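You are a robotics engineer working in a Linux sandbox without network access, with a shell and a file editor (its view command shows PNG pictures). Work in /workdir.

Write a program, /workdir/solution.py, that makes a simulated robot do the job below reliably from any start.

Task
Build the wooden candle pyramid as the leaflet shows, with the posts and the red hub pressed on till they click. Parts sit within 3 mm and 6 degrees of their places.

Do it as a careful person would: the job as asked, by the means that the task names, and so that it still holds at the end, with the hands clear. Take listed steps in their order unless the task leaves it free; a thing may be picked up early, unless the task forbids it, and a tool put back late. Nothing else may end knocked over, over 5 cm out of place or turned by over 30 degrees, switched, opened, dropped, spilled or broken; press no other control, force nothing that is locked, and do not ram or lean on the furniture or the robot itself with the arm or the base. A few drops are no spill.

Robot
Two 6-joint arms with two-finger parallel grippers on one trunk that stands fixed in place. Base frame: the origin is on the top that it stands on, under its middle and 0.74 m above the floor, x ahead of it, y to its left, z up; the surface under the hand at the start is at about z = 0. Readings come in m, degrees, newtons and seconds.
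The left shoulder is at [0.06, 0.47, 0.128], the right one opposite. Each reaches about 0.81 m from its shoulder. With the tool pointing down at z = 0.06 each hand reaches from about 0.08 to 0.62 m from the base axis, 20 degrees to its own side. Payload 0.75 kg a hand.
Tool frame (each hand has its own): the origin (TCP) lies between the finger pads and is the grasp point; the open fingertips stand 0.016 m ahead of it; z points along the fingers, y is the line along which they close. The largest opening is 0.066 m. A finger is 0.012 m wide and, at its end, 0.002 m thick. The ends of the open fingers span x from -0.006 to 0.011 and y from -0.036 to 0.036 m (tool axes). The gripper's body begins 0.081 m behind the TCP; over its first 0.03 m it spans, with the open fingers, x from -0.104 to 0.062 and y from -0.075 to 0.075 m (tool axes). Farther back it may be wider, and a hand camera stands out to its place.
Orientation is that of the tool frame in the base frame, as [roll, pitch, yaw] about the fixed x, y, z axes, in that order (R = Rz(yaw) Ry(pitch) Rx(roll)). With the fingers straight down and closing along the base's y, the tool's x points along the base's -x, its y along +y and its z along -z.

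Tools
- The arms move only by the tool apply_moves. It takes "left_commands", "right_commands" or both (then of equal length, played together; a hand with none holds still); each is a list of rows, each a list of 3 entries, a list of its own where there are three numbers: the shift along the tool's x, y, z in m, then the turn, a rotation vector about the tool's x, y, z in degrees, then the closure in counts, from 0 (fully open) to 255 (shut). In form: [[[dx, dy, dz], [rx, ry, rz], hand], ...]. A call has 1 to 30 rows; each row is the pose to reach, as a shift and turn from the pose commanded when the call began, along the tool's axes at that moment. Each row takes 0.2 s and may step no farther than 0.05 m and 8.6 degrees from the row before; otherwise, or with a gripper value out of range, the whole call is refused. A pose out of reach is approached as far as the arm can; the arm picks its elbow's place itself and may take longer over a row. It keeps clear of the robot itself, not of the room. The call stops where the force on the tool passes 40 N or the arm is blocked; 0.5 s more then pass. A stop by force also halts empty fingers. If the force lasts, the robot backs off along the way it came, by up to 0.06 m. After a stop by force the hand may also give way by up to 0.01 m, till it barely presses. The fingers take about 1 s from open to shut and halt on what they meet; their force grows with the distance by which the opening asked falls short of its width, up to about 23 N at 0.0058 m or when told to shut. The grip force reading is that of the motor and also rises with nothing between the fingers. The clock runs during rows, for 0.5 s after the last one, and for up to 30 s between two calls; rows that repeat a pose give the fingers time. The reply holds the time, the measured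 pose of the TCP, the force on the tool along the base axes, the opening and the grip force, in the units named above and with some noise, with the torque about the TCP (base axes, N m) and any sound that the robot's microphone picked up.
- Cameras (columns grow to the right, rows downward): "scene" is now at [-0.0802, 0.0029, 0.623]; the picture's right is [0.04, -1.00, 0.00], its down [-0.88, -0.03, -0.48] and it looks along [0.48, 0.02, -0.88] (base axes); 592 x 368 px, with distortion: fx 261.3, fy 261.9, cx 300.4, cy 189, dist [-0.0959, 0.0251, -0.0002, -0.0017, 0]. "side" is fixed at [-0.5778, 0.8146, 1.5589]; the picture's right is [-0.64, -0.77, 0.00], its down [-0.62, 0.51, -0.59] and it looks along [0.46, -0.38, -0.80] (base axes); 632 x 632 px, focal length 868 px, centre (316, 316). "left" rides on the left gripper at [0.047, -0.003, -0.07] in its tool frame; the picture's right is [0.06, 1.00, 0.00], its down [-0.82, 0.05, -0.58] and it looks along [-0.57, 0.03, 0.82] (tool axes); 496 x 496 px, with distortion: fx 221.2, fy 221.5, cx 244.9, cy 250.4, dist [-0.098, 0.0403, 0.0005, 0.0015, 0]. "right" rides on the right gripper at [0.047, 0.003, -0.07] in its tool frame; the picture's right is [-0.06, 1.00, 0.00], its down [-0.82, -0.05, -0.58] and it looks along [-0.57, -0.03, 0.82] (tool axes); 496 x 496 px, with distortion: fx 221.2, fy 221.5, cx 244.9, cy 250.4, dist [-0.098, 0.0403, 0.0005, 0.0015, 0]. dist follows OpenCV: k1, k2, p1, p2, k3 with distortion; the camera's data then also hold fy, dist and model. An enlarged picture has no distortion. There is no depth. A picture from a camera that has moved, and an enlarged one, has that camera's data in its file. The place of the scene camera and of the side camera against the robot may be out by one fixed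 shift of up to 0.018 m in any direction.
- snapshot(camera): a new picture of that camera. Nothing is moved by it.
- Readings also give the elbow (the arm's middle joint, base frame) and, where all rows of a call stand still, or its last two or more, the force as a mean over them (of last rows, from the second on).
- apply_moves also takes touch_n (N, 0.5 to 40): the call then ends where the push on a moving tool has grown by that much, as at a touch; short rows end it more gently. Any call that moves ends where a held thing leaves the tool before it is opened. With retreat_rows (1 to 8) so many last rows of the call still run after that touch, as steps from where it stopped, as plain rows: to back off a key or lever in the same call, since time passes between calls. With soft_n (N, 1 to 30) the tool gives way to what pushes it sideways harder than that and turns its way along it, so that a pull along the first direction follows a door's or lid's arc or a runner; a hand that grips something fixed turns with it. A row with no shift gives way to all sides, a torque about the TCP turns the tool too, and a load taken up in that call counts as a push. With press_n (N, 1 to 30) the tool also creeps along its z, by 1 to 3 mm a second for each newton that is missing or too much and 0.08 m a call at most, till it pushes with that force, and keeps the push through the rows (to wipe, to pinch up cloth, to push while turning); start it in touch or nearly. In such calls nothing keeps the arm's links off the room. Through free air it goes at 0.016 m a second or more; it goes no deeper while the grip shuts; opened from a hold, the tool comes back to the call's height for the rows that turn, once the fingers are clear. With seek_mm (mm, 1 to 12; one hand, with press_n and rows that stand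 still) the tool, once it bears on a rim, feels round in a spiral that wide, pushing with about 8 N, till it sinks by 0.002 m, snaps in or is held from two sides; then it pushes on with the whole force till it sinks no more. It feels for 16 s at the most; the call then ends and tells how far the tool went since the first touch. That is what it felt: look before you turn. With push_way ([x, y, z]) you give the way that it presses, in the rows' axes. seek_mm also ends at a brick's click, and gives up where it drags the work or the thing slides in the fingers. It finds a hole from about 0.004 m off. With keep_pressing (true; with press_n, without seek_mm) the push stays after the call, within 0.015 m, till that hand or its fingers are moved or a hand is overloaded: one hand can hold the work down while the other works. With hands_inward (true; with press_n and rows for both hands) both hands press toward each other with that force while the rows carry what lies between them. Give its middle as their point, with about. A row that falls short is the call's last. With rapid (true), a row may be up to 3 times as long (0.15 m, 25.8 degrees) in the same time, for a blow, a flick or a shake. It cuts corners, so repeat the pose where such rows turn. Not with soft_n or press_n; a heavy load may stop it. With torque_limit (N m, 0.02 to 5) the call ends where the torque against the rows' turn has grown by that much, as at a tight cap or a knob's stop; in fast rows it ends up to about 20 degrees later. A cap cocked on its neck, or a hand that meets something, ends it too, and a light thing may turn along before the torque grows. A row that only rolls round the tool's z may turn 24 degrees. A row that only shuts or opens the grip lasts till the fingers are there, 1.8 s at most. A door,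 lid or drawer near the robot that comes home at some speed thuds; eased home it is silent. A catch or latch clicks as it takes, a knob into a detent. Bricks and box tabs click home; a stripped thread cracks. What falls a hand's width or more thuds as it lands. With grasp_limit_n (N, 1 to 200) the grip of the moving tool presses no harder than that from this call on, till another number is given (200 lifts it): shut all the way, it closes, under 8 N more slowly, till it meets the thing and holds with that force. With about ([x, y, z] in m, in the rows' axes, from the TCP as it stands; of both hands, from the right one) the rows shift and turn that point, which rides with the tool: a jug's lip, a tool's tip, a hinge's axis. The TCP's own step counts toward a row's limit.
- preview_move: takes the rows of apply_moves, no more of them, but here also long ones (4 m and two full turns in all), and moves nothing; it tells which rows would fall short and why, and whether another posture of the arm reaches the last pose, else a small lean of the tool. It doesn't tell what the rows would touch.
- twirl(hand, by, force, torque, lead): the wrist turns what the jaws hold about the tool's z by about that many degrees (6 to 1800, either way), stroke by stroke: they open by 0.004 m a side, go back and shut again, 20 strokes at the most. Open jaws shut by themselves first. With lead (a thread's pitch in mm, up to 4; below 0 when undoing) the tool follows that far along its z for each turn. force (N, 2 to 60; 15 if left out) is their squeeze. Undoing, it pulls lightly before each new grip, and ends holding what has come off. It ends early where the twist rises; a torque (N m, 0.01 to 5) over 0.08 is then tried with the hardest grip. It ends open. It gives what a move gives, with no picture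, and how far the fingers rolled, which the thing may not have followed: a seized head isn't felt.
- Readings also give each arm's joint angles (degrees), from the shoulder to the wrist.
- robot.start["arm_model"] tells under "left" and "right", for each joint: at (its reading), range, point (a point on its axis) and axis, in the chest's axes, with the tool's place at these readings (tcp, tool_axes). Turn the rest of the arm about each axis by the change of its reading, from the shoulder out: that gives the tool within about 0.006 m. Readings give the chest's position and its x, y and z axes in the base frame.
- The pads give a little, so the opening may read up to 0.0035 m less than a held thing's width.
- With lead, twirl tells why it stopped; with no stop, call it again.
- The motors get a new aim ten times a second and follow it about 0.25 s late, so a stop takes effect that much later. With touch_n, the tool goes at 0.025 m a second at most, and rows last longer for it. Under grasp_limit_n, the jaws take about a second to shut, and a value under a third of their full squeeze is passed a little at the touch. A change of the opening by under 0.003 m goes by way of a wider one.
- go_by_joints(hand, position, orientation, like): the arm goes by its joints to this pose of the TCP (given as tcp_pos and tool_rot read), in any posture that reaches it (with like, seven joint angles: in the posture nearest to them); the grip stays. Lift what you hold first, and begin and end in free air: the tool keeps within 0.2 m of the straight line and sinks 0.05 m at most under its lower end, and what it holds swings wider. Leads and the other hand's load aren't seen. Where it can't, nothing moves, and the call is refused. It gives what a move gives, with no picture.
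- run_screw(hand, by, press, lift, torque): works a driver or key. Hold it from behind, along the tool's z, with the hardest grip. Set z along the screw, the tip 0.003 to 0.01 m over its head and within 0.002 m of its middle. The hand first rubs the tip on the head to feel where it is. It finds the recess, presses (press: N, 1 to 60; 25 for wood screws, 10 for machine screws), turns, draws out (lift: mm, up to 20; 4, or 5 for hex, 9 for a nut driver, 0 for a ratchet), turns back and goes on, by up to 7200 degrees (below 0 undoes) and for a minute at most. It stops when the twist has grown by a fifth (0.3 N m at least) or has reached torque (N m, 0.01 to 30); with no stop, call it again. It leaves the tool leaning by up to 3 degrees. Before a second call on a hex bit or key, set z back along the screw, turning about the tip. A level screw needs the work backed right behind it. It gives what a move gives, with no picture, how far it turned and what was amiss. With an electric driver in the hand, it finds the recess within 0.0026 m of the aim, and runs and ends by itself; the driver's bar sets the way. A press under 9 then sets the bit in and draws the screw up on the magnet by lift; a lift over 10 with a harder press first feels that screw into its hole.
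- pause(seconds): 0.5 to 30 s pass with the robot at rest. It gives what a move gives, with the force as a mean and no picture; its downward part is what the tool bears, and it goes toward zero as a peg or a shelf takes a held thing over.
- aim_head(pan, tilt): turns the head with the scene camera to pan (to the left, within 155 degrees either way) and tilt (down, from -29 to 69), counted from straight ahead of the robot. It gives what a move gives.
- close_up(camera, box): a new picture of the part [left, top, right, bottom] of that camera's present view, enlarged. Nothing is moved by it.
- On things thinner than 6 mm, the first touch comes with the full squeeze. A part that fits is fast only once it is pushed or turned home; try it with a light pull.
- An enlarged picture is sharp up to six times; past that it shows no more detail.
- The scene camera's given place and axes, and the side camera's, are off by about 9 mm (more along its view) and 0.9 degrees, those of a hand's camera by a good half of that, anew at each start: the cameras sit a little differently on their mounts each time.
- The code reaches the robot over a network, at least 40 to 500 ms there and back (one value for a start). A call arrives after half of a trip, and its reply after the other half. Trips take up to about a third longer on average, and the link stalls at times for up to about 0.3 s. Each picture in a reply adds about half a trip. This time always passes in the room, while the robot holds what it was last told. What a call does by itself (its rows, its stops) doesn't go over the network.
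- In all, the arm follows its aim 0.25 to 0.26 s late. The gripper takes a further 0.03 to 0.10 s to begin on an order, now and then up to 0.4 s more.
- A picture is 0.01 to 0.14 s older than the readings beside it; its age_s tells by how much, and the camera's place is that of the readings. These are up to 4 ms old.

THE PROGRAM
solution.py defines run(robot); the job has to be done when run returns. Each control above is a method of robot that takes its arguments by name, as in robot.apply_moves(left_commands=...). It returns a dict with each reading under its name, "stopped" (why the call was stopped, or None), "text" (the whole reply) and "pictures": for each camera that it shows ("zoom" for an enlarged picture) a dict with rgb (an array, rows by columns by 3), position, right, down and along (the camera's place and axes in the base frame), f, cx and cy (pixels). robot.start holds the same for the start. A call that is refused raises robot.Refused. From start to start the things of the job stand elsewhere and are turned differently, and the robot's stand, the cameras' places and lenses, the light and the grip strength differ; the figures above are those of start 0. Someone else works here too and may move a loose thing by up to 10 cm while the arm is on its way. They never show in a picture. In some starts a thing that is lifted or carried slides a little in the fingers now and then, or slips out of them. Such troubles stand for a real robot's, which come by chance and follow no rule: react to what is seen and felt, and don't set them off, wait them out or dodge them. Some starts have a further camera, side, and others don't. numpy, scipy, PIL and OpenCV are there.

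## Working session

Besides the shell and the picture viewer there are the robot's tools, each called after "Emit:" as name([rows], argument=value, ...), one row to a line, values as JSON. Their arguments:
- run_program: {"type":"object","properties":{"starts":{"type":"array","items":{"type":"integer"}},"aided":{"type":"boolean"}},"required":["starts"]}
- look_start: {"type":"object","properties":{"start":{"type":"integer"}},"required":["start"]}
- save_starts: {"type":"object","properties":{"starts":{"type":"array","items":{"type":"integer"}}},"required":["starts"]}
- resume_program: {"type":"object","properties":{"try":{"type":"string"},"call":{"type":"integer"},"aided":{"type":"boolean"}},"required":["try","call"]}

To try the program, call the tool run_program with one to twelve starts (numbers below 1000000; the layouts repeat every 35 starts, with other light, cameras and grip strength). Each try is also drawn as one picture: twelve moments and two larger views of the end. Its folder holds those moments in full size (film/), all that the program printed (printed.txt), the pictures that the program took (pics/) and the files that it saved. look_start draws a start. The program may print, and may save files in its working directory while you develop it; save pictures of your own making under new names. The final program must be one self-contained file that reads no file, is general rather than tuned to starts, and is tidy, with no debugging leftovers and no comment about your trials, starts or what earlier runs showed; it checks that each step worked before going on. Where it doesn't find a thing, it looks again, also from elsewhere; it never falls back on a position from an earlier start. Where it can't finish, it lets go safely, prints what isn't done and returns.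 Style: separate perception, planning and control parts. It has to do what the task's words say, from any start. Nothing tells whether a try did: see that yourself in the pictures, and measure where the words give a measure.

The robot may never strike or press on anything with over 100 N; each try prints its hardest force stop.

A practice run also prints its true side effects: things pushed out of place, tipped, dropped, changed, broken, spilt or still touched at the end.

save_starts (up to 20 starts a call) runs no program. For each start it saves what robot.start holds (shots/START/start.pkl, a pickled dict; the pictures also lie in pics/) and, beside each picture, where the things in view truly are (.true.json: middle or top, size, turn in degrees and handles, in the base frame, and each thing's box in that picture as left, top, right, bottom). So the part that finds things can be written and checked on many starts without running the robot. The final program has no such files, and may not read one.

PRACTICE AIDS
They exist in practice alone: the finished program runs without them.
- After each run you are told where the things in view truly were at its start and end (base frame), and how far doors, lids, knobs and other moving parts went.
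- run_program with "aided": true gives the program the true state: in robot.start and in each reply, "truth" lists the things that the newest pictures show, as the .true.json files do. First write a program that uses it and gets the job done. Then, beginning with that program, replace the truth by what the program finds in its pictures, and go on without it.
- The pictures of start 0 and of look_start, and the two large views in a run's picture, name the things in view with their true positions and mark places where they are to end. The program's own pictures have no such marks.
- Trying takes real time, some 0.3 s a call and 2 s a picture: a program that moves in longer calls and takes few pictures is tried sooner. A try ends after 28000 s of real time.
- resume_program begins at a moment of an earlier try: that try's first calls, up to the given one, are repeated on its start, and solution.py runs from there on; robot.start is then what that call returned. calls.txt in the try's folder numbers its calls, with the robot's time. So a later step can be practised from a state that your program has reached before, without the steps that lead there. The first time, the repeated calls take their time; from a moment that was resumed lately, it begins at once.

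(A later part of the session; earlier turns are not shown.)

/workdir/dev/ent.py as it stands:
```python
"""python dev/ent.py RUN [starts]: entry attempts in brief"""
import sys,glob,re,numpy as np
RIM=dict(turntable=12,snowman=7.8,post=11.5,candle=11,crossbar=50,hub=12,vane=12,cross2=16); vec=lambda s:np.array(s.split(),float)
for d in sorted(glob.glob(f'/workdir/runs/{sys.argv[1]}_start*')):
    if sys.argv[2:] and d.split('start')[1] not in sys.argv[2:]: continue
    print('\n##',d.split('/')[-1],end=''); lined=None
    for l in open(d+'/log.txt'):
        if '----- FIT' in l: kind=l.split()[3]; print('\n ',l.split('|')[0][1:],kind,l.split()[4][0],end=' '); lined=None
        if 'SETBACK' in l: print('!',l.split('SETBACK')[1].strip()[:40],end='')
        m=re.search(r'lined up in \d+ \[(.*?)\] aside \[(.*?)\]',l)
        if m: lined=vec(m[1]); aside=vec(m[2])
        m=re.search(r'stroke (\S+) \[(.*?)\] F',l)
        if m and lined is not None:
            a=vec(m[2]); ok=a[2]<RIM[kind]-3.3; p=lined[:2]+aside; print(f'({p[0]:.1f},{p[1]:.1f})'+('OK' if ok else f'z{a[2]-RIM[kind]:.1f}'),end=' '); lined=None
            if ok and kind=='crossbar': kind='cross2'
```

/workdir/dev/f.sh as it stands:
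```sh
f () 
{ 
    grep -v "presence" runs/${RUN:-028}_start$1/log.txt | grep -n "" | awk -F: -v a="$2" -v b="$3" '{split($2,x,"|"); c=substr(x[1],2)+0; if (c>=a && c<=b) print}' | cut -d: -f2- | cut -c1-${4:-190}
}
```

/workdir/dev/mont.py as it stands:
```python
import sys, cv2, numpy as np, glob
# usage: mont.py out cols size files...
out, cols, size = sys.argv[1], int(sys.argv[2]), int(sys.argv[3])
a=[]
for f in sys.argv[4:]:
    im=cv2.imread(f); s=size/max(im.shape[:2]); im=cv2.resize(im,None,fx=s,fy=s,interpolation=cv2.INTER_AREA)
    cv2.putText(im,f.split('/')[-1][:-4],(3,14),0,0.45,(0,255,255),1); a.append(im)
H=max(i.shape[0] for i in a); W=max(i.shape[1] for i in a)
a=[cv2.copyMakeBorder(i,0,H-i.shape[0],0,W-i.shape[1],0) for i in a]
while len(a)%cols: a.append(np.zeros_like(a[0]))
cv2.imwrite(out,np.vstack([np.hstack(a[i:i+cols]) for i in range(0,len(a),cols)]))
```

```bash
cd /workdir && cp -r src bak/src_ctx10a && grep -B1 "SLID" runs/041_*/log.txt | cut -c10-220; python dev/ent.py 041; grep -n "SETBACK" runs/041_*/log.txt | cut -c10-150
```

```text
start100/log.txt-[88|118]   fit 31 right turntable ok sup 0.24/0.90/0.91/0.78/0.38/0.29/0.21/0.25/0.90/0.90/0.89 n 260 sur 0.9 [-3.6   3.85  1.08  4.8   4.49 -0.57]
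start100/log.txt:[88|118]   SLID turntable [-6.31  6.21  1.43  8.43  8.54  0.05]

start113/log.txt-[333|533]   fit 126 left vane ok sup 0.48/0.89/0.53/0.90/0.28/0.35/0.16/0.14/0.78/0.88/0.85 n 165 sur 0.7 [-0.91  0.08 -0.07 -0.75  8.3  -0.24]
start113/log.txt:[333|533]   SLID vane [-2.38  0.01  0.69  0.03 12.   -0.12]

start113/log.txt-[440|715]   fit 164 right vane ok sup 0.70/0.86/0.46/0.87/0.10/0.64/0.03/0.11/0.74/0.86/0.86 n 141 sur 1.4 [-0.23  0.07  0.05 -0.12  2.61  0.16]
start113/log.txt:[440|715]   SLID vane [-2.46 -0.01  0.38 -0.08 12.   -0.13]

start113/log.txt-[559|926]   fit 202 left vane ok sup 0.45/0.90/0.65/0.91/0.21/0.69/0.19/0.23/0.88/0.88/0.86 n 104 sur 1.4 [0.42 0.06 0.54 0.5  2.7  0.07]
start113/log.txt:[559|926]   SLID vane [-2.14 -0.    0.38 -0.   12.    0.  ]

start114/log.txt-[70|116]   fit 28 right turntable ok sup 0.65/0.92/0.93/0.71/0.34/0.41/0.18/0.27/0.68/0.53/0.91 n 260 sur 1.5 [ 0.12 -1.07  0.05 -1.48 -0.14 -0.29]
start114/log.txt:[70|116]   SLID turntable [ -0.05  -9.47   1.62 -12.     0.06  -0.03]

start114/log.txt-[485|878]   fit 185 left vane ok sup 0.26/0.38/0.10/0.41/0.92/0.18/0.38/0.31/0.38/0.38/0.32/0.29/0.43/0.23/0.31/0.91/0.37/0.88/0.39/0.31/0.34/0.92/0.34/0.81/0.18/0.12/0.32/0.15/0.22/0.14/0.18/0.
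start114/log.txt:[485|878]   SLID vane [ 6.94  0.56  4.14 30.   -0.   -0.  ]

start114/log.txt-[566|1046]   fit 215 left vane ok sup 0.33/0.81/0.39/0.84/0.15/0.78/0.13/0.33/0.70/0.61/0.75 n 149 sur 0.7 [-0.58  0.26 -0.5   1.07  9.51  0.08]
start114/log.txt:[566|1046]   SLID vane [-2.42 -0.01  0.69 -0.01 12.    0.11]

start181/log.txt-[62|87]   fit 23 right turntable ok sup 0.39/0.89/0.88/0.90/0.36/0.51/0.16/0.17/0.91/0.86/0.88 n 259 sur 2.3 [-0.06 -0.21 -2.75 -1.19 -0.49  3.63]
start181/log.txt:[62|87]   SLID turntable [-3.47  6.01 -3.98  0.    0.    0.  ]

start181/log.txt-[210|298]   fit 80 left post ok sup 0.67/0.92/0.92/0.44/0.79/0.38/0.24/0.28/0.83/0.62/0.68 n 203 sur 1.2 [-0.98  3.49 -1.67  6.54  1.68  0.05]
start181/log.txt:[210|298]   SLID post [-2.08  9.92  1.96 11.74  2.47 -0.02]

start90/log.txt-[600|996]   fit 216 right vane ok sup 0.53/0.79/0.51/0.82/0.30/0.65/0.27/0.18/0.81/0.79/0.79 n 114 sur 1.0 [-0.47 -0.03 -0.29 -0.51  4.89 -0.02]
start90/log.txt:[600|996]   SLID vane [-2.27 -0.    0.3  -0.05 12.   -0.25]

start92/log.txt-[60|119]   fit 22 right turntable ok sup 0.25/0.80/0.52/0.82/0.25/0.38/0.14/0.15/0.83/0.72/0.81 n 259 sur 3.8 [  0.71   1.45 -13.63   1.4   -0.15  -1.11]
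start92/log.txt:[60|119]   SLID turntable [-4.93 -4.9  -3.96  0.    0.    0.  ]

start96/log.txt-[543|811]   fit 196 left vane ok sup 0.18/0.72/0.37/0.78/0.12/0.78/0.13/0.26/0.58/0.48/0.61 n 181 sur 1.7 [-1.07 -0.11 -2.17 -0.16 17.6   0.12]
start96/log.txt:[543|811]   SLID vane [-2.12  0.    0.6  -0.01 12.   -0.07]

start96/log.txt-[568|853]   fit 205 left vane ok sup 0.42/0.81/0.34/0.83/0.20/0.43/0.34/0.13/0.61/0.81/0.65 n 156 sur 1.4 [-0.4   0.16  0.88  0.82  2.99 -0.21]
start96/log.txt:[568|853]   SLID vane [-2.51 -0.01  0.76  0.02 12.    0.16]

## 041_start100
  60 turntable r (-0.5,-0.1)z0.2 (1.0,1.1)OK 
  104 snowman l (-2.0,0.4)OK 
  137 snowman r (-1.3,-0.5)OK 
  162 snowman r (0.8,-0.8)z-1.0 (-0.6,-0.6)z-1.0 (-0.7,-0.0)z-1.1 (-0.2,-1.4)z-1.2 (-1.2,-0.7)z-1.1 ! the snowman does not come in line
  254 snowman r (-2.3,-1.5)z-1.1 (-0.5,1.3)OK 
  292 post r (-1.1,0.6)z-2.7 
  316 post r (-0.8,0.0)z0.7 (-1.2,0.1)OK 
  354 candle r (0.4,0.3)z-0.9 (-0.9,-0.1)z-0.6 (0.5,-0.2)z-1.0 ! the candle has turned in the fingers
  387 candle r (0.8,0.4)z-0.1 (-2.2,0.6)z-0.3 (0.2,2.5)OK 
  435 candle r (1.6,-1.6)z0.0 (1.0,-1.1)z-0.2 (0.4,-0.8)OK 
  477 crossbar l (-0.6,-0.6)OK (-0.1,-0.5)z-1.6 
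  516 hub r (0.3,0.2)OK 
  545 vane l (-2.6,1.0)z1.6 (-0.2,0.1)OK 
  590 vane l (-0.8,0.7)z0.4 (-0.3,-0.7)OK 
  626 vane l (-0.3,-0.8)OK 
  650 vane l (-0.3,-0.6)OK 
  673 vane l (-0.6,-0.7)OK 
  702 vane l (-0.5,-0.8)OK 
## 041_start113
  59 turntable r (-0.6,0.0)OK 
  84 snowman l (-0.3,0.4)OK 
  109 snowman l (-1.1,0.1)OK 
  136 snowman r (-1.1,-0.2)OK 
  159 post r (-0.1,0.4)OK 
  181 post r (-0.9,0.2)OK 
  206 candle l (0.2,-0.2)OK 
  229 candle r (-1.2,0.8)OK 
  261 crossbar r (-0.2,0.3)OK (-0.9,-0.3)OK 
  306 hub r (0.5,-0.1)OK 
  331 vane l (0.0,-0.1)OK 
  358 vane l (-0.4,-0.5)OK 
  390 vane l (-0.9,-0.5)OK 
  438 vane r (-0.6,-0.3)OK 
  490 vane r (0.5,-0.6)OK 
  535 vane l (-0.1,1.3)OK 
## 041_start114
  60 turntable r (-0.4,0.1)OK 
  84 snowman r (-0.8,-0.9)OK 
  109 snowman r (-0.3,-0.7)OK 
  136 snowman r (-1.4,0.8)OK 
  159 post r (-0.8,0.2)OK ! the right arm has no free way
  202 post l (-0.8,-0.3)OK 
  225 candle r (0.7,-0.5)OK 
  251 candle r (-0.7,0.8)OK 
  279 crossbar l (-0.0,-0.3)OK (0.6,-0.3)OK 
  314 hub r (-0.5,-0.1)OK 
  342 vane l (-0.2,-0.1)OK 
  365 vane l (-0.2,-0.3)OK 
  411 vane r (0.0,-0.2)OK 
  456 vane r (0.3,-0.4)OK 
  507 vane l (0.1,0.5)OK 
  563 vane l (0.1,-0.1)z0.4 (-0.4,-0.1)OK 
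## 041_start180
  60 turntable r (0.1,-0.4)OK 
  90 snowman l (-1.2,0.2)OK 
  115 snowman r (-1.4,0.0)OK 
  138 snowman r (-0.8,-0.4)z-1.2 (0.0,-0.8)z-1.8 (-0.5,-0.8)OK 
  178 post r (0.1,-0.0)OK 
  200 post r (-0.5,0.3)OK 
  228 candle l (0.3,-0.0)OK 
  251 candle l (0.4,-1.5)z-1.7 (-0.9,-1.0)z-2.2 (0.2,-0.5)z-1.9 (-1.1,-0.6)OK 
  299 crossbar l (-0.1,-0.6)OK (-0.4,0.2)OK 
  331 hub r (-0.8,0.5)z-0.7 (-0.2,-0.6)OK 
  363 vane l (0.3,0.0)OK 
  386 vane l (-0.5,-0.1)OK 
  411 vane l (-0.4,-0.1)OK 
  454 vane l (-0.8,-0.4)OK 
  498 vane l (-0.9,-0.1)OK ! the fingers did not get round the vane
  558 vane l (-0.6,-0.4)OK 
## 041_start181
  60 turntable r (0.7,0.1)OK 
  87 snowman r (-0.5,0.3)OK 
  110 snowman r (-0.6,0.0)OK ! stopped in row 7 (right hand): the force
  170 snowman l (-0.1,0.8)OK 
  198 post l (-0.5,0.2)z2.0 (0.0,0.1)OK 
  230 post r (-0.7,0.2)OK 
  253 candle r (0.2,0.0)OK 
  278 candle l (-1.1,-0.5)OK 
  302 crossbar l (-0.1,-0.0)OK (0.1,-0.3)OK 
  334 hub l (-0.1,-0.0)OK 
  359 vane l (-0.2,-0.3)OK 
  383 vane l (0.3,0.2)OK 
  410 vane l (-0.1,0.1)OK 
  437 vane l (-0.1,0.0)OK 
  484 vane r (-1.0,0.3)OK 
  536 vane l (0.4,0.6)OK 
## 041_start185
  59 turntable r (-0.9,-0.4)OK 
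  87 snowman l (-0.4,0.0)OK 
  114 snowman r (-1.9,-0.1)z-1.6 (-0.8,-0.3)OK 
  170 snowman l (-1.3,0.3)OK 
  196 post r (-0.6,0.2)OK 
  220 post r (-0.1,0.3)z0.0 (-1.7,0.3)z0.4 (-0.6,-0.7)OK 
  286 candle r (0.6,-0.2)OK 
  335 candle l (-0.7,0.5)z-1.8 (0.6,-0.3)z-1.8 (-0.4,-1.4)OK ! the candle did not go home
  387 crossbar l (-0.2,-0.4)OK (-0.6,-0.3)OK 
  419 hub r (-0.8,0.5)z-0.8 (0.5,-0.6)OK 
  454 vane l (-0.3,0.6)OK 
  478 vane l (-0.2,0.8)OK 
  504 vane l (0.0,0.6)OK 
  531 vane l (-1.3,0.6)OK 
  565 vane l (-0.3,0.3)OK 
  594 vane l (-0.9,0.6)OK 
## 041_start90
  64 turntable r (0.1,-0.3)OK 
  89 snowman r (-0.8,-0.8)OK 
  113 snowman r (-1.2,0.9)OK 
  195 snowman r (0.5,-1.0)OK 
  224 post r (-0.8,-0.4)OK 
  246 post r (-0.7,-0.1)OK 
  271 candle l (-0.6,0.3)OK 
  298 candle r (-0.6,-0.0)OK 
  346 crossbar r (0.3,0.1)OK (0.2,0.0)OK 
  378 hub r (0.6,-0.2)OK 
  404 vane l (-0.2,-0.4)OK 
  429 vane l (-0.4,-0.7)OK 
  455 vane l (-0.4,-0.5)OK 
  503 vane r (-0.2,0.2)OK 
  548 vane l (-0.2,-0.2)OK 
  597 vane r (-0.1,0.4)OK 
## 041_start91
  59 turntable r (-0.7,-0.2)OK 
  84 snowman r (-0.5,-0.4)OK 
  109 snowman r (-1.4,0.6)OK 
  133 snowman r (-0.1,1.0)OK 
  157 post r (-0.7,0.0)OK 
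  180 post r (-0.3,-0.3)OK 
  203 candle r (-0.5,-0.1)OK 
  230 candle r (-0.5,-0.0)z-0.8 (-0.4,0.0)z-0.7 (0.7,0.0)z-3.2 
  272 crossbar r (0.0,0.6)OK (0.1,-0.1)OK 
  304 hub r (-0.4,0.3)OK 
  328 vane l (-0.5,0.2)OK 
  353 vane l (0.3,0.0)OK 
  378 vane l (-1.0,0.3)OK 
  425 vane r (-0.1,0.6)OK 
  471 vane r (-0.0,0.0)z0.5 (-0.9,-0.3)z0.5 (-0.5,0.8)OK 
  534 vane l (-0.1,0.6)OK 
## 041_start92
  60 turntable r (-0.6,0.2)z-0.6 (-0.0,-0.4)OK 
  95 snowman l (-1.3,-0.1)OK 
  122 snowman r (-0.7,-0.3)OK 
  149 snowman r (-0.2,-0.6)z-1.6 (0.3,-0.5)z-2.0 (-1.1,-0.0)z-2.0 (0.6,-0.2)z-2.3 (-0.9,-1.4)z-2.2 (0.1,0.8)z-2.0 (-1.1,0.8)z-2.1 (0.6,-1.6)z-1.9 ! the snowman would not go in
  233 snowman r (-1.6,-0.8)z-1.8 (1.8,-0.5)OK 
  265 post r (-0.8,-0.4)OK 
  289 post r (-0.9,0.3)OK 
  317 candle l (-0.6,0.2)OK 
  344 candle r (-0.6,-0.6)z-1.0 (-0.2,-0.5)OK 
  377 crossbar l (-0.5,-0.6)OK (-0.5,0.5)OK 
  420 hub r (-0.1,-0.3)OK 
  442 vane r (0.3,-0.3)OK 
  466 vane l (-0.3,0.1)OK 
  494 vane l (-0.1,0.1)z-0.4 (-0.6,0.3)OK 
  551 vane l (-0.4,0.2)z0.2 (-0.1,-0.2)z0.4 (-0.5,0.9)OK 
  615 vane l (0.1,1.3)z0.2 (-1.7,0.6)OK 
  670 vane l (-1.3,0.8)OK 
## 041_start96
  59 turntable r (-0.2,0.4)z-0.9 (-0.4,-0.1)z-0.9 (-0.2,-1.3)OK 
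  112 snowman r (-1.4,0.0)z-2.1 (0.1,-1.1)OK 
  151 snowman r (-0.4,0.1)OK 
  184 snowman r (-0.1,-0.6)OK 
  209 post r (0.5,0.0)OK 
  237 post r (-0.6,0.3)OK 
  265 candle r (0.4,0.1)OK 
  295 candle r (-0.1,-0.6)OK 
  321 crossbar l (-0.4,0.1)OK (0.3,-0.5)z-2.8 
  365 hub r (0.5,-0.4)OK 
  389 vane l (-0.9,-0.5)OK 
  435 vane r (-0.9,-0.1)OK 
  464 vane l (-1.1,0.4)OK 
  508 vane r (-0.2,0.3)z0.3 (-0.2,-0.6)OK 
  541 vane l ! the vane or its seat has shifted
  563 vane l (-0.5,-0.1)OK 
  608 vane l (-0.9,0.6)OK 
## 041_start97
  60 turntable r (0.2,-0.7)OK 
  90 snowman l (-1.1,0.1)OK 
  113 snowman r (-0.5,0.9)OK 
  135 snowman r (-0.9,-1.1)OK 
  166 post r (-0.9,-0.5)OK 
  189 post r (-0.4,-0.6)OK 
  215 candle r (-0.6,-1.0)z-3.3 
  242 candle r (0.6,1.1)z-1.5 (-0.6,0.4)z-1.9 (0.8,0.7)OK 
  310 crossbar l (-0.8,0.5)OK (-0.0,0.4)OK ! the hub is not where it was
  351 hub r (0.3,0.2)OK 
  374 vane r (-1.0,0.0)OK 
  426 vane r (0.1,-0.0)OK 
  450 vane l (-0.8,-0.2)OK 
  496 vane r (-0.3,0.2)OK 
  523 vane l (-0.3,-0.4)OK 
  577 vane l ! the hub is not where it was
  581 vane l (-0.4,0.2)z0.8 (-1.6,0.4)z1.0 (-0.7,-0.0)OK 
## 041_start98
  61 turntable r (-0.1,0.3)z-0.9 (0.2,-0.5)z-1.6 (-1.2,0.7)z-0.9 (1.1,0.4)z-0.9 (-0.4,-1.4)z-1.8 ! the turntable has turned in the fingers
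  113 turntable r (-1.1,1.0)z-0.4 (-0.2,-1.1)OK 
  148 snowman r (-1.7,-0.5)z-1.8 (-1.0,-0.4)OK 
  181 snowman r (-0.8,1.0)OK 
  210 snowman r (-0.1,-0.7)z-2.1 (0.0,-1.0)z-1.9 (-2.0,0.5)z-1.9 (0.1,-0.6)z-1.9 (-1.7,-0.8)z-2.3 (-1.3,-0.2)z-1.9 (0.6,1.1)z-1.8 (-1.1,-1.8)z-2.2 ! the snowman would not go in
  301 snowman r (1.5,-1.1)OK 
  325 post r (0.1,-0.6)OK 
  352 post l (-0.5,0.3)OK 
  374 candle l (0.0,-0.1)OK 
  398 candle r (-0.4,0.2)z-0.7 (-0.3,1.7)z-0.9 (1.2,0.3)OK 
  452 crossbar r (-0.1,-0.4)OK (0.5,0.4)z-0.8 (0.2,-0.3)OK 
  490 hub r (-0.3,-0.3)OK 
  515 vane l (-0.3,0.4)OK 
  539 vane l (-0.5,0.4)OK 
  564 vane l (-0.5,-0.2)OK 
  606 vane l (0.4,0.6)OK 
  650 vane l (0.1,0.2)OK 
  693 vane l (-0.8,0.3)OK start100/log.txt:296:[252|400] !!!!! SETBACK the snowman does not come in line
start100/log.txt:456:[386|578] !!!!! SETBACK the candle has turned in the fingers
start114/log.txt:201:[171|296] !!!!! SETBACK the right arm has no free way
start180/log.txt:598:[525|913] !!!!! SETBACK the fingers did not get round the vane
start181/log.txt:153:[132|178] !!!!! SETBACK stopped in row 7 (right hand): the force on the tool passed its limit at 44 N (the readings are 
start185/log.txt:415:[372|588] !!!!! SETBACK the candle did not go home
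start92/log.txt:288:[232|457] !!!!! SETBACK the snowman would not go in
start96/log.txt:607:[543|811] !!!!! SETBACK the vane or its seat has shifted
start97/log.txt:380:[342|594] !!!!! SETBACK the hub is not where it was
start97/log.txt:651:[580|1062] !!!!! SETBACK the hub is not where it was
start98/log.txt:136:[112|182] !!!!! SETBACK the turntable has turned in the fingers
start98/log.txt:375:[300|495] !!!!! SETBACK the snowman would not go in
```

```bash
cd /workdir && . dev/f.sh; export RUN=041; f 92 138 262 170 | grep -v "approach off\|glide off"
```

```text
[138|289]   fit 54 right turntable ok sup 0.80 n 258 sur 1.0 [-0.14  0.51  0.32  0.01 -0.09 -0.77]
[138|289]   turned turntable by -0.8 lead 528
[138|289]   fit 55 right snowman ok sup 0.72/0.74 n 167 sur 0.3 [ 0.29  0.94 -0.32 -0.31  0.06 -0.03]
[138|289]   LEFT snowman seated [ 0.09  0.38  0.08 -0.32  0.08  0.  ]
[139|289] ===== PICK snowman right cost 8.2 grip 2 spare False at [ 457.5 -551.1   -0. ] yaw 0 tilt 0.0 
[139|289] travel right to [ 432. -558.   62.] [-22.   1. 128.  36.  31. -66.] room 15.6 16.8
[143|302]   fit 56 right snowman ok sup 0.86 n 225 sur 1.2 [ 0.98 -1.17  0.02 -0.1  -0.04  2.46]
[145|305]   fit 57 right snowman ok sup 0.86 n 228 sur 0.6 [ 0.34  0.09 -0.19 -0.04  0.01 -1.48]
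[146|308]   grasp miss [-1.98  0.45  0.91 -0.53 -0.01 -1.14] F [-5.2  1.1  2.5] gap 38.2 q [-19.  10. 125.  41.  25. -74.]
[149|313]   fit 58 right snowman ok sup 0.89 n 223 sur 1.1 [ 0.95  0.53 -0.45 -0.37  0.32  0.06]
[149|313]   in hand [-1.62  0.14  0.15 -0.68 -0.3  -1.05] F [ 1.   0.1 -5.1] gap 21.7 q [-18.   6. 123.  33.  30. -65.]
[149|313] ----- FIT snowman right [217.9  19.6  27.1] yaw 169 tilt 0.0
[149|313] travel right to [220.  20.  86.] [  62.   49.   46.   26.  102. -121.] room 22.8 10.6
[152|324]   fit 59 right snowman ok sup 0.80 n 186 sur 0.5 [ 0.12  0.04 -0.16  0.07 -0.21  0.  ]
[152|324]   fit 60 right turntable ok sup 0.86 n 259 sur 1.5 [-0.71 -1.21  0.35 -0.    0.03 -0.6 ]
[152|324]   turned turntable by -0.6 lead 292
[154|328]   fit 61 right snowman ok sup 0.82 n 180 sur 0.3 [ 0.07  0.03 -0.05  0.05 -0.11  0.  ]
[154|328]   fit 62 right turntable ok sup 0.87 n 260 sur 1.1 [-0.19 -0.25  0.09  0.22 -0.04  0.13]
[155|328]   head says [-0.04  0.26 -0.17 -0.17 -0.08] 0.80/255 0.79/175
[165|348]   lined up in 12 [ 0.04 -0.13  2.45 -0.16 -0.02 -0.  ] aside [-0.28 -0.48]
[166|350]   stroke -12.9 [ 0.21 -0.15  6.23  0.3  -0.38 -0.  ] F [1.2 0.2 9.6] gap 21.4 q [  64.   49.   51.   23.   96. -124.]
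[168|351]   fit 63 right snowman ok sup 0.86 n 179 sur 0.2 [ 0.23  0.07  0.04  0.1  -0.6  -0.01]
[168|351]   fit 64 right turntable ok sup 0.88 n 260 sur 1.3 [-0.59 -0.54  0.26  0.2  -0.04 -0.94]
[168|351]   turned turntable by 2.0 lead 145
[170|355]   fit 65 right snowman ok sup 0.85 n 179 sur 0.1 [ 0.01  0.02  0.01 -0.01 -0.03 -0.  ]
[170|355]   fit 66 right turntable ok sup 0.89 n 260 sur 0.5 [ 0.14 -0.    0.03  0.06  0.02 -0.35]
[171|355]   head says [-0.13  0.25 -0.26 -0.3  -0.14] 0.81/254 0.81/176
[178|370]   lined up in 9 [ 0.74 -0.24 -0.76  0.05  0.16  0.  ] aside [-0.43 -0.22]
[179|372]   stroke -9.7 [-0.75 -0.44  5.78  0.14  0.21  0.  ] F [ 2.5  2.1 10.7] gap 21.4 q [  64.   49.   51.   23.   96. -123.]
[181|374]   fit 67 right snowman ok sup 0.85 n 180 sur 0.2 [-0.02  0.    0.09  0.02 -0.21 -0.  ]
[181|374]   fit 68 right turntable ok sup 0.88 n 260 sur 0.7 [-0.31 -0.29  0.17  0.13 -0.02 -0.69]
[181|374]   turned turntable by -0.7 lead 175
[183|377]   fit 69 right snowman ok sup 0.85 n 174 sur 0.2 [-0.05  0.   -0.05 -0.01  0.06 -0.  ]
[183|377]   fit 70 right turntable ok sup 0.89 n 260 sur 0.2 [ 0.    0.02 -0.01  0.06 -0.01  0.01]
[184|377]   head says [0.01 0.06 0.   0.02 0.05] 0.81/256 0.83/173
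[187|385]   lined up in 5 [-0.29  0.07  1.42  0.13  0.25  0.  ] aside [-0.84 -0.1 ]
[188|387]   stroke -11.9 [-0.14 -0.05  5.77  0.35  0.06  0.  ] F [0.7 2.2 9.7] gap 21.4 q [  64.   48.   51.   23.   95. -123.]
[190|388]   fit 71 right snowman ok sup 0.84 n 177 sur 0.1 [ 0.01 -0.    0.07  0.01 -0.13  0.  ]
[190|388]   fit 72 right turntable ok sup 0.88 n 260 sur 0.4 [-0.11 -0.07  0.09  0.11 -0.01 -0.09]
[190|388]   turned turntable by -0.1 lead 184
[192|392]   fit 73 right snowman ok sup 0.85 n 179 sur 0.1 [-0.04 -0.   -0.02 -0.05  0.06 -0.  ]
[192|392]   fit 74 right turntable ok sup 0.88 n 260 sur 0.8 [ 0.06 -0.2   0.04  0.03 -0.    0.11]
[193|392]   head says [-0.03  0.15 -0.12 -0.14 -0.02] 0.81/255 0.84/175
[197|402]   lined up in 6 [ 0.74 -0.15 -0.26 -0.07  0.07  0.  ] aside [-0.17 -0.07]
[198|403]   stroke -10.2 [ 0.36  0.03  5.51  0.29 -0.16 -0.  ] F [5.4 7.7 9.3] gap 21.4 q [  64.   48.   52.   23.   95. -123.]
[200|405]   fit 75 right snowman ok sup 0.85 n 176 sur 0.1 [-0.06 -0.02  0.04 -0.06 -0.06 -0.  ]
[200|405]   fit 76 right turntable ok sup 0.88 n 260 sur 0.5 [-0.24 -0.15  0.03  0.1  -0.02 -0.28]
[200|405]   turned turntable by -0.3 lead 204
[202|409]   fit 77 right snowman ok sup 0.84 n 182 sur 0.2 [-0.05  0.02  0.02 -0.01 -0.03 -0.01]
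[202|409]   fit 78 right turntable ok sup 0.89 n 260 sur 0.5 [-0.01 -0.09  0.11  0.04 -0.01  0.13]
[203|409]   head says [ 0.    0.09 -0.05 -0.04  0.05] 0.81/256 0.81/180
[206|416]   lined up in 5 [-0.02 -0.24  1.53  0.07 -0.07 -0.  ] aside [-0.92 -1.19]
[207|418]   stroke -12.0 [-1.   -1.    5.61  0.43 -0.29 -0.  ] F [ 3.2  5.2 11.2] gap 21.4 q [  64.   48.   53.   23.   94. -123.]
[209|420]   fit 79 right snowman ok sup 0.84 n 177 sur 0.2 [-0.07 -0.02  0.07 -0.05 -0.08 -0.01]
[209|420]   fit 80 right turntable ok sup 0.88 n 260 sur 0.7 [-0.06 -0.09  0.07  0.09 -0.01  2.3 ]
[209|420]   turned turntable by -0.7 lead 162
[211|424]   fit 81 right snowman ok sup 0.85 n 178 sur 0.1 [-0.02 -0.01 -0.01 -0.01 -0.03 -0.  ]
[211|424]   fit 82 right turntable ok sup 0.90 n 260 sur 0.6 [-0.1   0.14  0.02  0.03 -0.02  0.05]
[212|424]   head says [ 0.    0.06 -0.03 -0.03  0.02] 0.82/256 0.83/175
[213|427]   lined up in 3 [ 0.63 -0.35  1.06 -0.16 -0.11 -0.  ] aside [-0.49  1.12]
[214|429]   stroke -11.6 [ 0.45  0.99  5.81  0.07 -0.3  -0.  ] F [-2.2 -6.1  8.1] gap 21.4 q [  64.   48.   52.   22.   94. -123.]
[216|431]   fit 83 right snowman ok sup 0.86 n 177 sur 0.1 [ 0.01 -0.03  0.02 -0.03 -0.05  0.01]
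[216|431]   fit 84 right turntable ok sup 0.89 n 260 sur 0.4 [-0.13 -0.11  0.08  0.09 -0.01  0.33]
[216|431]   turned turntable by 0.3 lead 192
[218|435]   fit 85 right snowman ok sup 0.85 n 181 sur 0.1 [-0.04  0.01  0.01  0.   -0.   -0.  ]
[218|435]   fit 86 right turntable ok sup 0.89 n 260 sur 0.6 [-0.05  0.18  0.03  0.01 -0.02  0.02]
[219|435]   head says [-0.03  0.09 -0.08 -0.07 -0.02] 0.81/255 0.83/176
[220|439]   lined up in 3 [ 0.41  0.27  0.77  0.02 -0.04 -0.  ] aside [-1.54  0.54]
[221|441]   stroke -11.3 [-1.36  0.8   5.68  0.59 -0.24 -0.  ] F [-2.2 -5.7  9. ] gap 21.4 q [  64.   48.   53.   23.   94. -123.]
[223|443]   fit 87 right snowman ok sup 0.84 n 180 sur 0.1 [-0.05 -0.01  0.05 -0.05 -0.04 -0.01]
[223|443]   fit 88 right turntable ok sup 0.88 n 260 sur 0.7 [-0.06 -0.47  0.08  0.1  -0.01 -0.01]
[223|443]   turned turntable by -0.0 lead 184
[225|446]   fit 89 right snowman ok sup 0.86 n 178 sur 0.2 [-0.04  0.   -0.05 -0.02  0.09 -0.  ]
[225|446]   fit 90 right turntable ok sup 0.87 n 260 sur 0.9 [ 0.05  0.27 -0.04 -0.01 -0.01 -0.13]
[226|446]   head says [-0.01  0.07 -0.02 -0.01  0.02] 0.81/256 0.82/176
[229|454]   lined up in 5 [ 0.02  0.43 -2.4   0.11  0.27  0.  ] aside [ 0.61 -2.05]
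[230|456]   stroke -8.1 [ 1.22 -1.58  5.9   0.16 -0.01  0.  ] F [0.7 0.7 7.1] gap 21.4 q [  64.   49.   51.   23.   95. -123.]
[232|457]   fit 91 right snowman ok sup 0.86 n 180 sur 0.1 [-0.05 -0.03  0.05 -0.04 -0.04  0.  ]
[232|457]   fit 92 right turntable ok sup 0.87 n 260 sur 0.5 [-0.18 -0.2   0.08  0.09 -0.01  0.22]
[232|457]   turned turntable by 0.2 lead 176
[232|457] !!!!! SETBACK the snowman would not go in
[233|461] ----- FIT snowman right [217.1  18.2  27.1] yaw 154 tilt 0.2
[233|461] travel right to [219.  17.  86.] [  61.   41.   60.   28.   90. -112.] room 14.0 4.6
[235|463]   fit 93 right snowman ok sup 0.83 n 201 sur 0.2 [-0.   -0.02 -0.09 -0.04  0.12  0.  ]
[235|463]   fit 94 right turntable ok sup 0.86 n 258 sur 0.2 [-0.14  0.02  0.02 -0.   -0.01 -0.19]
[235|463]   turned turntable by -0.2 lead 484
[237|466]   fit 95 right snowman ok sup 0.84 n 189 sur 0.2 [-0.01  0.01 -0.05 -0.03  0.05 -0.  ]
[237|466]   fit 96 right turntable ok sup 0.89 n 260 sur 0.3 [-0.02 -0.06 -0.08  0.03  0.01  0.11]
[238|466]   head says [0.02 0.02 0.01 0.06 0.07] 0.82/254 0.85/175
[239|470]   lined up in 3 [ 0.3  -0.15 -0.75 -0.1   0.2   0.  ] aside [-1.93 -0.65]
[240|472]   stroke -9.8 [-1.02 -0.82  5.98  0.05  0.05  0.  ] F [1.3 0.4 7.6] gap 21.4 q [  63.   43.   62.   25.   86. -114.]
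[242|474]   fit 97 right snowman ok sup 0.84 n 190 sur 0.2 [ 0.05  0.01 -0.07 -0.1   0.15 -0.  ]
[242|474]   fit 98 right turntable ok sup 0.88 n 260 sur 0.3 [-0.06 -0.03  0.11  0.01 -0.    0.35]
[242|474]   turned turntable by 0.3 lead 265
[244|477]   fit 99 right snowman ok sup 0.86 n 194 sur 0.1 [ 0.   -0.   -0.03 -0.01  0.06  0.  ]
[244|477]   fit 100 right turntable ok sup 0.89 n 260 sur 0.5 [-0.05  0.15  0.04  0.01 -0.01  0.07]
[245|477]   head says [-0.03  0.08 -0.01  0.15  0.09] 0.84/256 0.87/175
[248|485]   lined up in 5 [ 0.43 -0.19  0.98 -0.03 -0.19 -0.  ] aside [ 1.41 -0.33]
[249|486]   stroke -11.5 [ 1.52 -0.08  1.22  0.01  0.    0.  ] F [0.9 1.  2.8] gap 21.4 q [  63.   44.   61.   25.   86. -114.]
[250|488]   stroke -3.2 [ 1.89 -0.12 -0.67  0.01  0.    0.  ] F [1.2 0.6 4.7] gap 21.4 q [  63.   44.   61.   25.   85. -114.]
[251|488]   fit 101 right snowman ok sup 0.87 n 188 sur 0.1 [-0.    0.01 -0.01 -0.01  0.03 -0.  ]
[251|488]   fit 102 right turntable ok sup 0.75 n 219 sur 1.1 [ 0.2   0.11 -0.18 -0.02  0.1   0.01]
[255|494]   fit 103 right turntable ok sup 0.83 n 260 sur 0.6 [-0.29 -0.06  0.18  0.07 -0.04  0.01]
[255|494]   turned turntable by -0.0 lead 606
[255|494]   fit 104 right snowman ok sup 0.92 n 161 sur 0.4 [-0.04  0.51 -0.4  -0.3   0.71 -0.2 ]
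[255|494]   LEFT snowman seated [ 0.07  0.46 -0.39 -0.3   0.7  -0.  ]
[256|494] ===== PICK post right cost 0.8 grip 1 spare False at [ 506.  -470.6   -0. ] yaw -0 tilt 0.0 
[256|494] travel right to [ 490. -471.   98.] [ -0.   6. 110.   0.  44.  -0.] room 11.6 9.1
[259|507]   fit 105 right post ok sup 0.92 n 228 sur 1.7 [ 0.97 -0.4  -0.44 -0.2  -0.2   2.86]
[261|509]   fit 106 right post ok sup 0.89 n 229 sur 1.4 [ 0.14 -0.04 -0.57 -0.05 -0.05 -2.11]
[262|512]   grasp miss [ 0.11 -0.54 -0.88 -0.68  0.04 -1.5 ] F [0.8 0.1 2.7] gap 36.4 q [  1.  13. 109.  -1.  36.  -4.]
```

```bash
cd /workdir && P=runs/041_start92; python dev/mont.py /tmp/m.png 3 530 $P/fits/061.jpg $P/fits/062.jpg $P/pics/155_zoom.png $P/fits/101.jpg $P/fits/102.jpg $P/pics/245_zoom.png; . dev/f.sh; export RUN=041; f 98 209 322 170 | grep "stroke\|FIT\|LEFT\|travel";  f 100 160 285 170 | grep "stroke\|FIT\|LEFT\|travel"
```

```text
[210|345] ----- FIT snowman right [244.3  41.5  27. ] yaw -180 tilt 0.1
[210|345] travel right to [248.  39.  86.] [ 59.  40.  63.  32.  79. -95.] room 25.0 11.3
[222|377]   stroke -11.0 [0.54 0.27 5.66 0.71 0.03 0.  ] F [2.5 4.  9.6] gap 22.0 q [ 60.  41.  65.  33.  72. -92.]
[232|391]   stroke -7.8 [-0.64 -0.92  5.92  0.16 -0.02  0.  ] F [-0.9 -2.2  5.1] gap 22.0 q [ 59.  41.  65.  35.  72. -94.]
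[246|412]   stroke -11.1 [-0.25  0.73  5.93  0.08 -0.21  0.  ] F [0.3 0.1 5.6] gap 22.0 q [ 60.  42.  65.  35.  72. -94.]
[256|429]   stroke -11.8 [-0.01  0.05  5.91  0.49 -0.35  0.  ] F [1.2 0.  8.8] gap 21.9 q [ 59.  42.  65.  35.  73. -95.]
[263|440]   stroke -9.3 [-1.01 -0.98  5.53  0.35  0.01  0.  ] F [3.1 2.2 6.9] gap 21.9 q [ 59.  42.  65.  35.  73. -95.]
[278|463]   stroke -10.2 [-0.2   0.55  5.91  0.39 -0.23  0.  ] F [ 1.5 -1.4  7.7] gap 21.9 q [ 59.  42.  65.  35.  73. -95.]
[288|479]   stroke -10.0 [1.14 1.75 5.95 0.08 0.04 0.  ] F [ 0.6 -0.3  6.5] gap 21.9 q [ 60.  42.  64.  34.  73. -94.]
[298|493]   stroke -11.1 [ 0.78 -1.71  5.62  0.61 -0.17  0.  ] F [ 1.2 -0.3  7.8] gap 21.9 q [ 59.  42.  64.  35.  74. -95.]
[301|498] ----- FIT snowman right [242.4  42.2  27.1] yaw -163 tilt 0.1
[301|498] travel right to [247.  40.  86.] [  59.   48.   47.   32.   93. -106.] room 11.6 14.6
[309|509]   stroke -9.8 [ 1.28 -1.03  0.49 -0.02 -0.07 -0.  ] F [1.6 2.7 2.6] gap 21.9 q [  60.   50.   50.   32.   86. -104.]
[310|510]   stroke -2.5 [ 1.45 -0.92 -0.7  -0.02 -0.07  0.  ] F [-1.2 -4.6  3.5] gap 21.9 q [  60.   50.   50.   32.   86. -104.]
[315|516]   LEFT snowman seated [0.38 0.17 0.08 0.22 0.43 0.  ]
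[316|516] travel right to [ 363. -289.   98.] [ 31.  -7. 126.  -1.  41.   2.] room 11.1 9.1
[162|247] ----- FIT snowman right [364.4  11.3  27.1] yaw -158 tilt 0.1
[162|247] travel right to [368.   9.  85.] [ 47.  51.  43.  31.  90. -96.] room 25.0 12.1
[184|288]   stroke -10.4 [ 0.35 -0.38  6.75  0.69  0.24  0.  ] F [ 7.2  3.8 12. ] gap 21.9 q [  49.   53.   44.   25.   87. -100.]
[193|304]   stroke -11.2 [ 0.8  -1.19  6.78  0.53 -0.11  0.  ] F [ 4.4  2.2 11.3] gap 21.9 q [  49.   52.   46.   25.   85. -100.]
[201|319]   stroke -9.6 [ 0.48 -1.04  6.71  0.16 -0.53  0.  ] F [2.  1.9 6.9] gap 21.9 q [  50.   51.   48.   25.   84. -101.]
[214|340]   stroke -8.4 [-0.29 -1.64  6.55  0.69 -0.03  0.  ] F [ 4.9  3.3 10.8] gap 21.9 q [  49.   51.   47.   25.   84. -100.]
[232|369]   stroke -11.1 [-1.92 -0.78  6.65  0.6   0.38  0.  ] F [ 5.8  4.6 11.4] gap 21.9 q [  49.   51.   47.   25.   85. -101.]
[254|402] ----- FIT snowman right [364.9  12.8  27.1] yaw -172 tilt 0.1
[254|402] travel right to [368.  10.  85.] [ 47.  43.  57.  32.  76. -88.] room 18.0 6.9
[263|418]   stroke -10.8 [-1.29 -1.44  6.67  0.26 -0.48  0.  ] F [ 0.5 -1.2  7.7] gap 21.6 q [ 50.  43.  62.  26.  70. -92.]
[276|438]   stroke -11.2 [-0.25  1.12  2.49 -0.16 -0.19 -0.  ] F [1.  0.9 3.1] gap 21.6 q [ 50.  44.  61.  26.  70. -91.]
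[277|439]   stroke -4.5 [-0.3   1.07 -0.27 -0.04 -0.03 -0.  ] F [0.1 0.4 4.2] gap 21.6 q [ 50.  44.  61.  26.  70. -91.]
[282|447]   LEFT snowman seated [ 0.37  0.02  0.12  0.18  0.32 -0.  ]
[283|447] travel right to [ 429. -176.   98.] [ 37.  14. 100.   4.  47.  -9.] room 15.9 9.1[ WARN:0@0.011] global loadsave.cpp:275 findDecoder imread_('runs/041_start92/pics/155_zoom.png'): can't open/read file: check file path/integrity
Traceback (most recent call last):
  File "/workdir/dev/mont.py", line 6, in <module>
    im=cv2.imread(f); s=size/max(im.shape[:2]); im=cv2.resize(im,None,fx=s,fy=s,interpolation=cv2.INTER_AREA)
                                 ^^^^^^^^
AttributeError: 'NoneType' object has no attribute 'shape'
```

View /tmp/m.png

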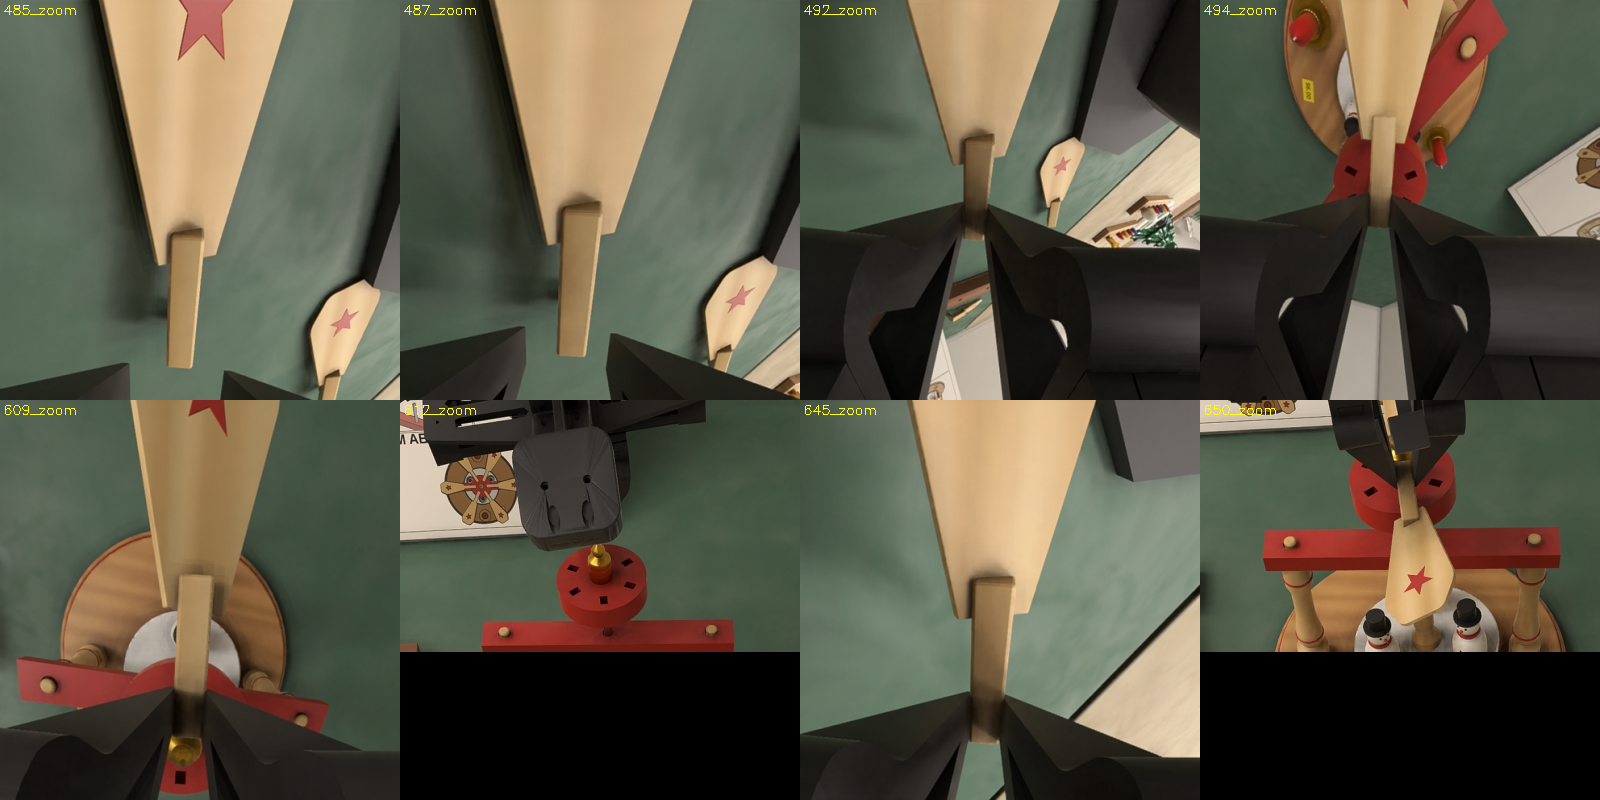

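```bash
cd /workdir && P=runs/041_start92; Q=runs/041_start98; ls $P/pics | head -5; ls $P/pics | wc -l; df -h /workdir | tail -1; du -sh runs; python dev/mont.py /tmp/m.png 3 530 $P/fits/061.jpg $P/fits/062.jpg $P/fits/101.jpg $P/fits/102.jpg $P/fits/103.jpg $P/fits/100.jpg
```

```text
000_left.json
000_left.png
000_right.json
000_right.png
000_scene.json
498
/dev/vda        252G  7.6G   74G  10% /
5.0G	runs
```

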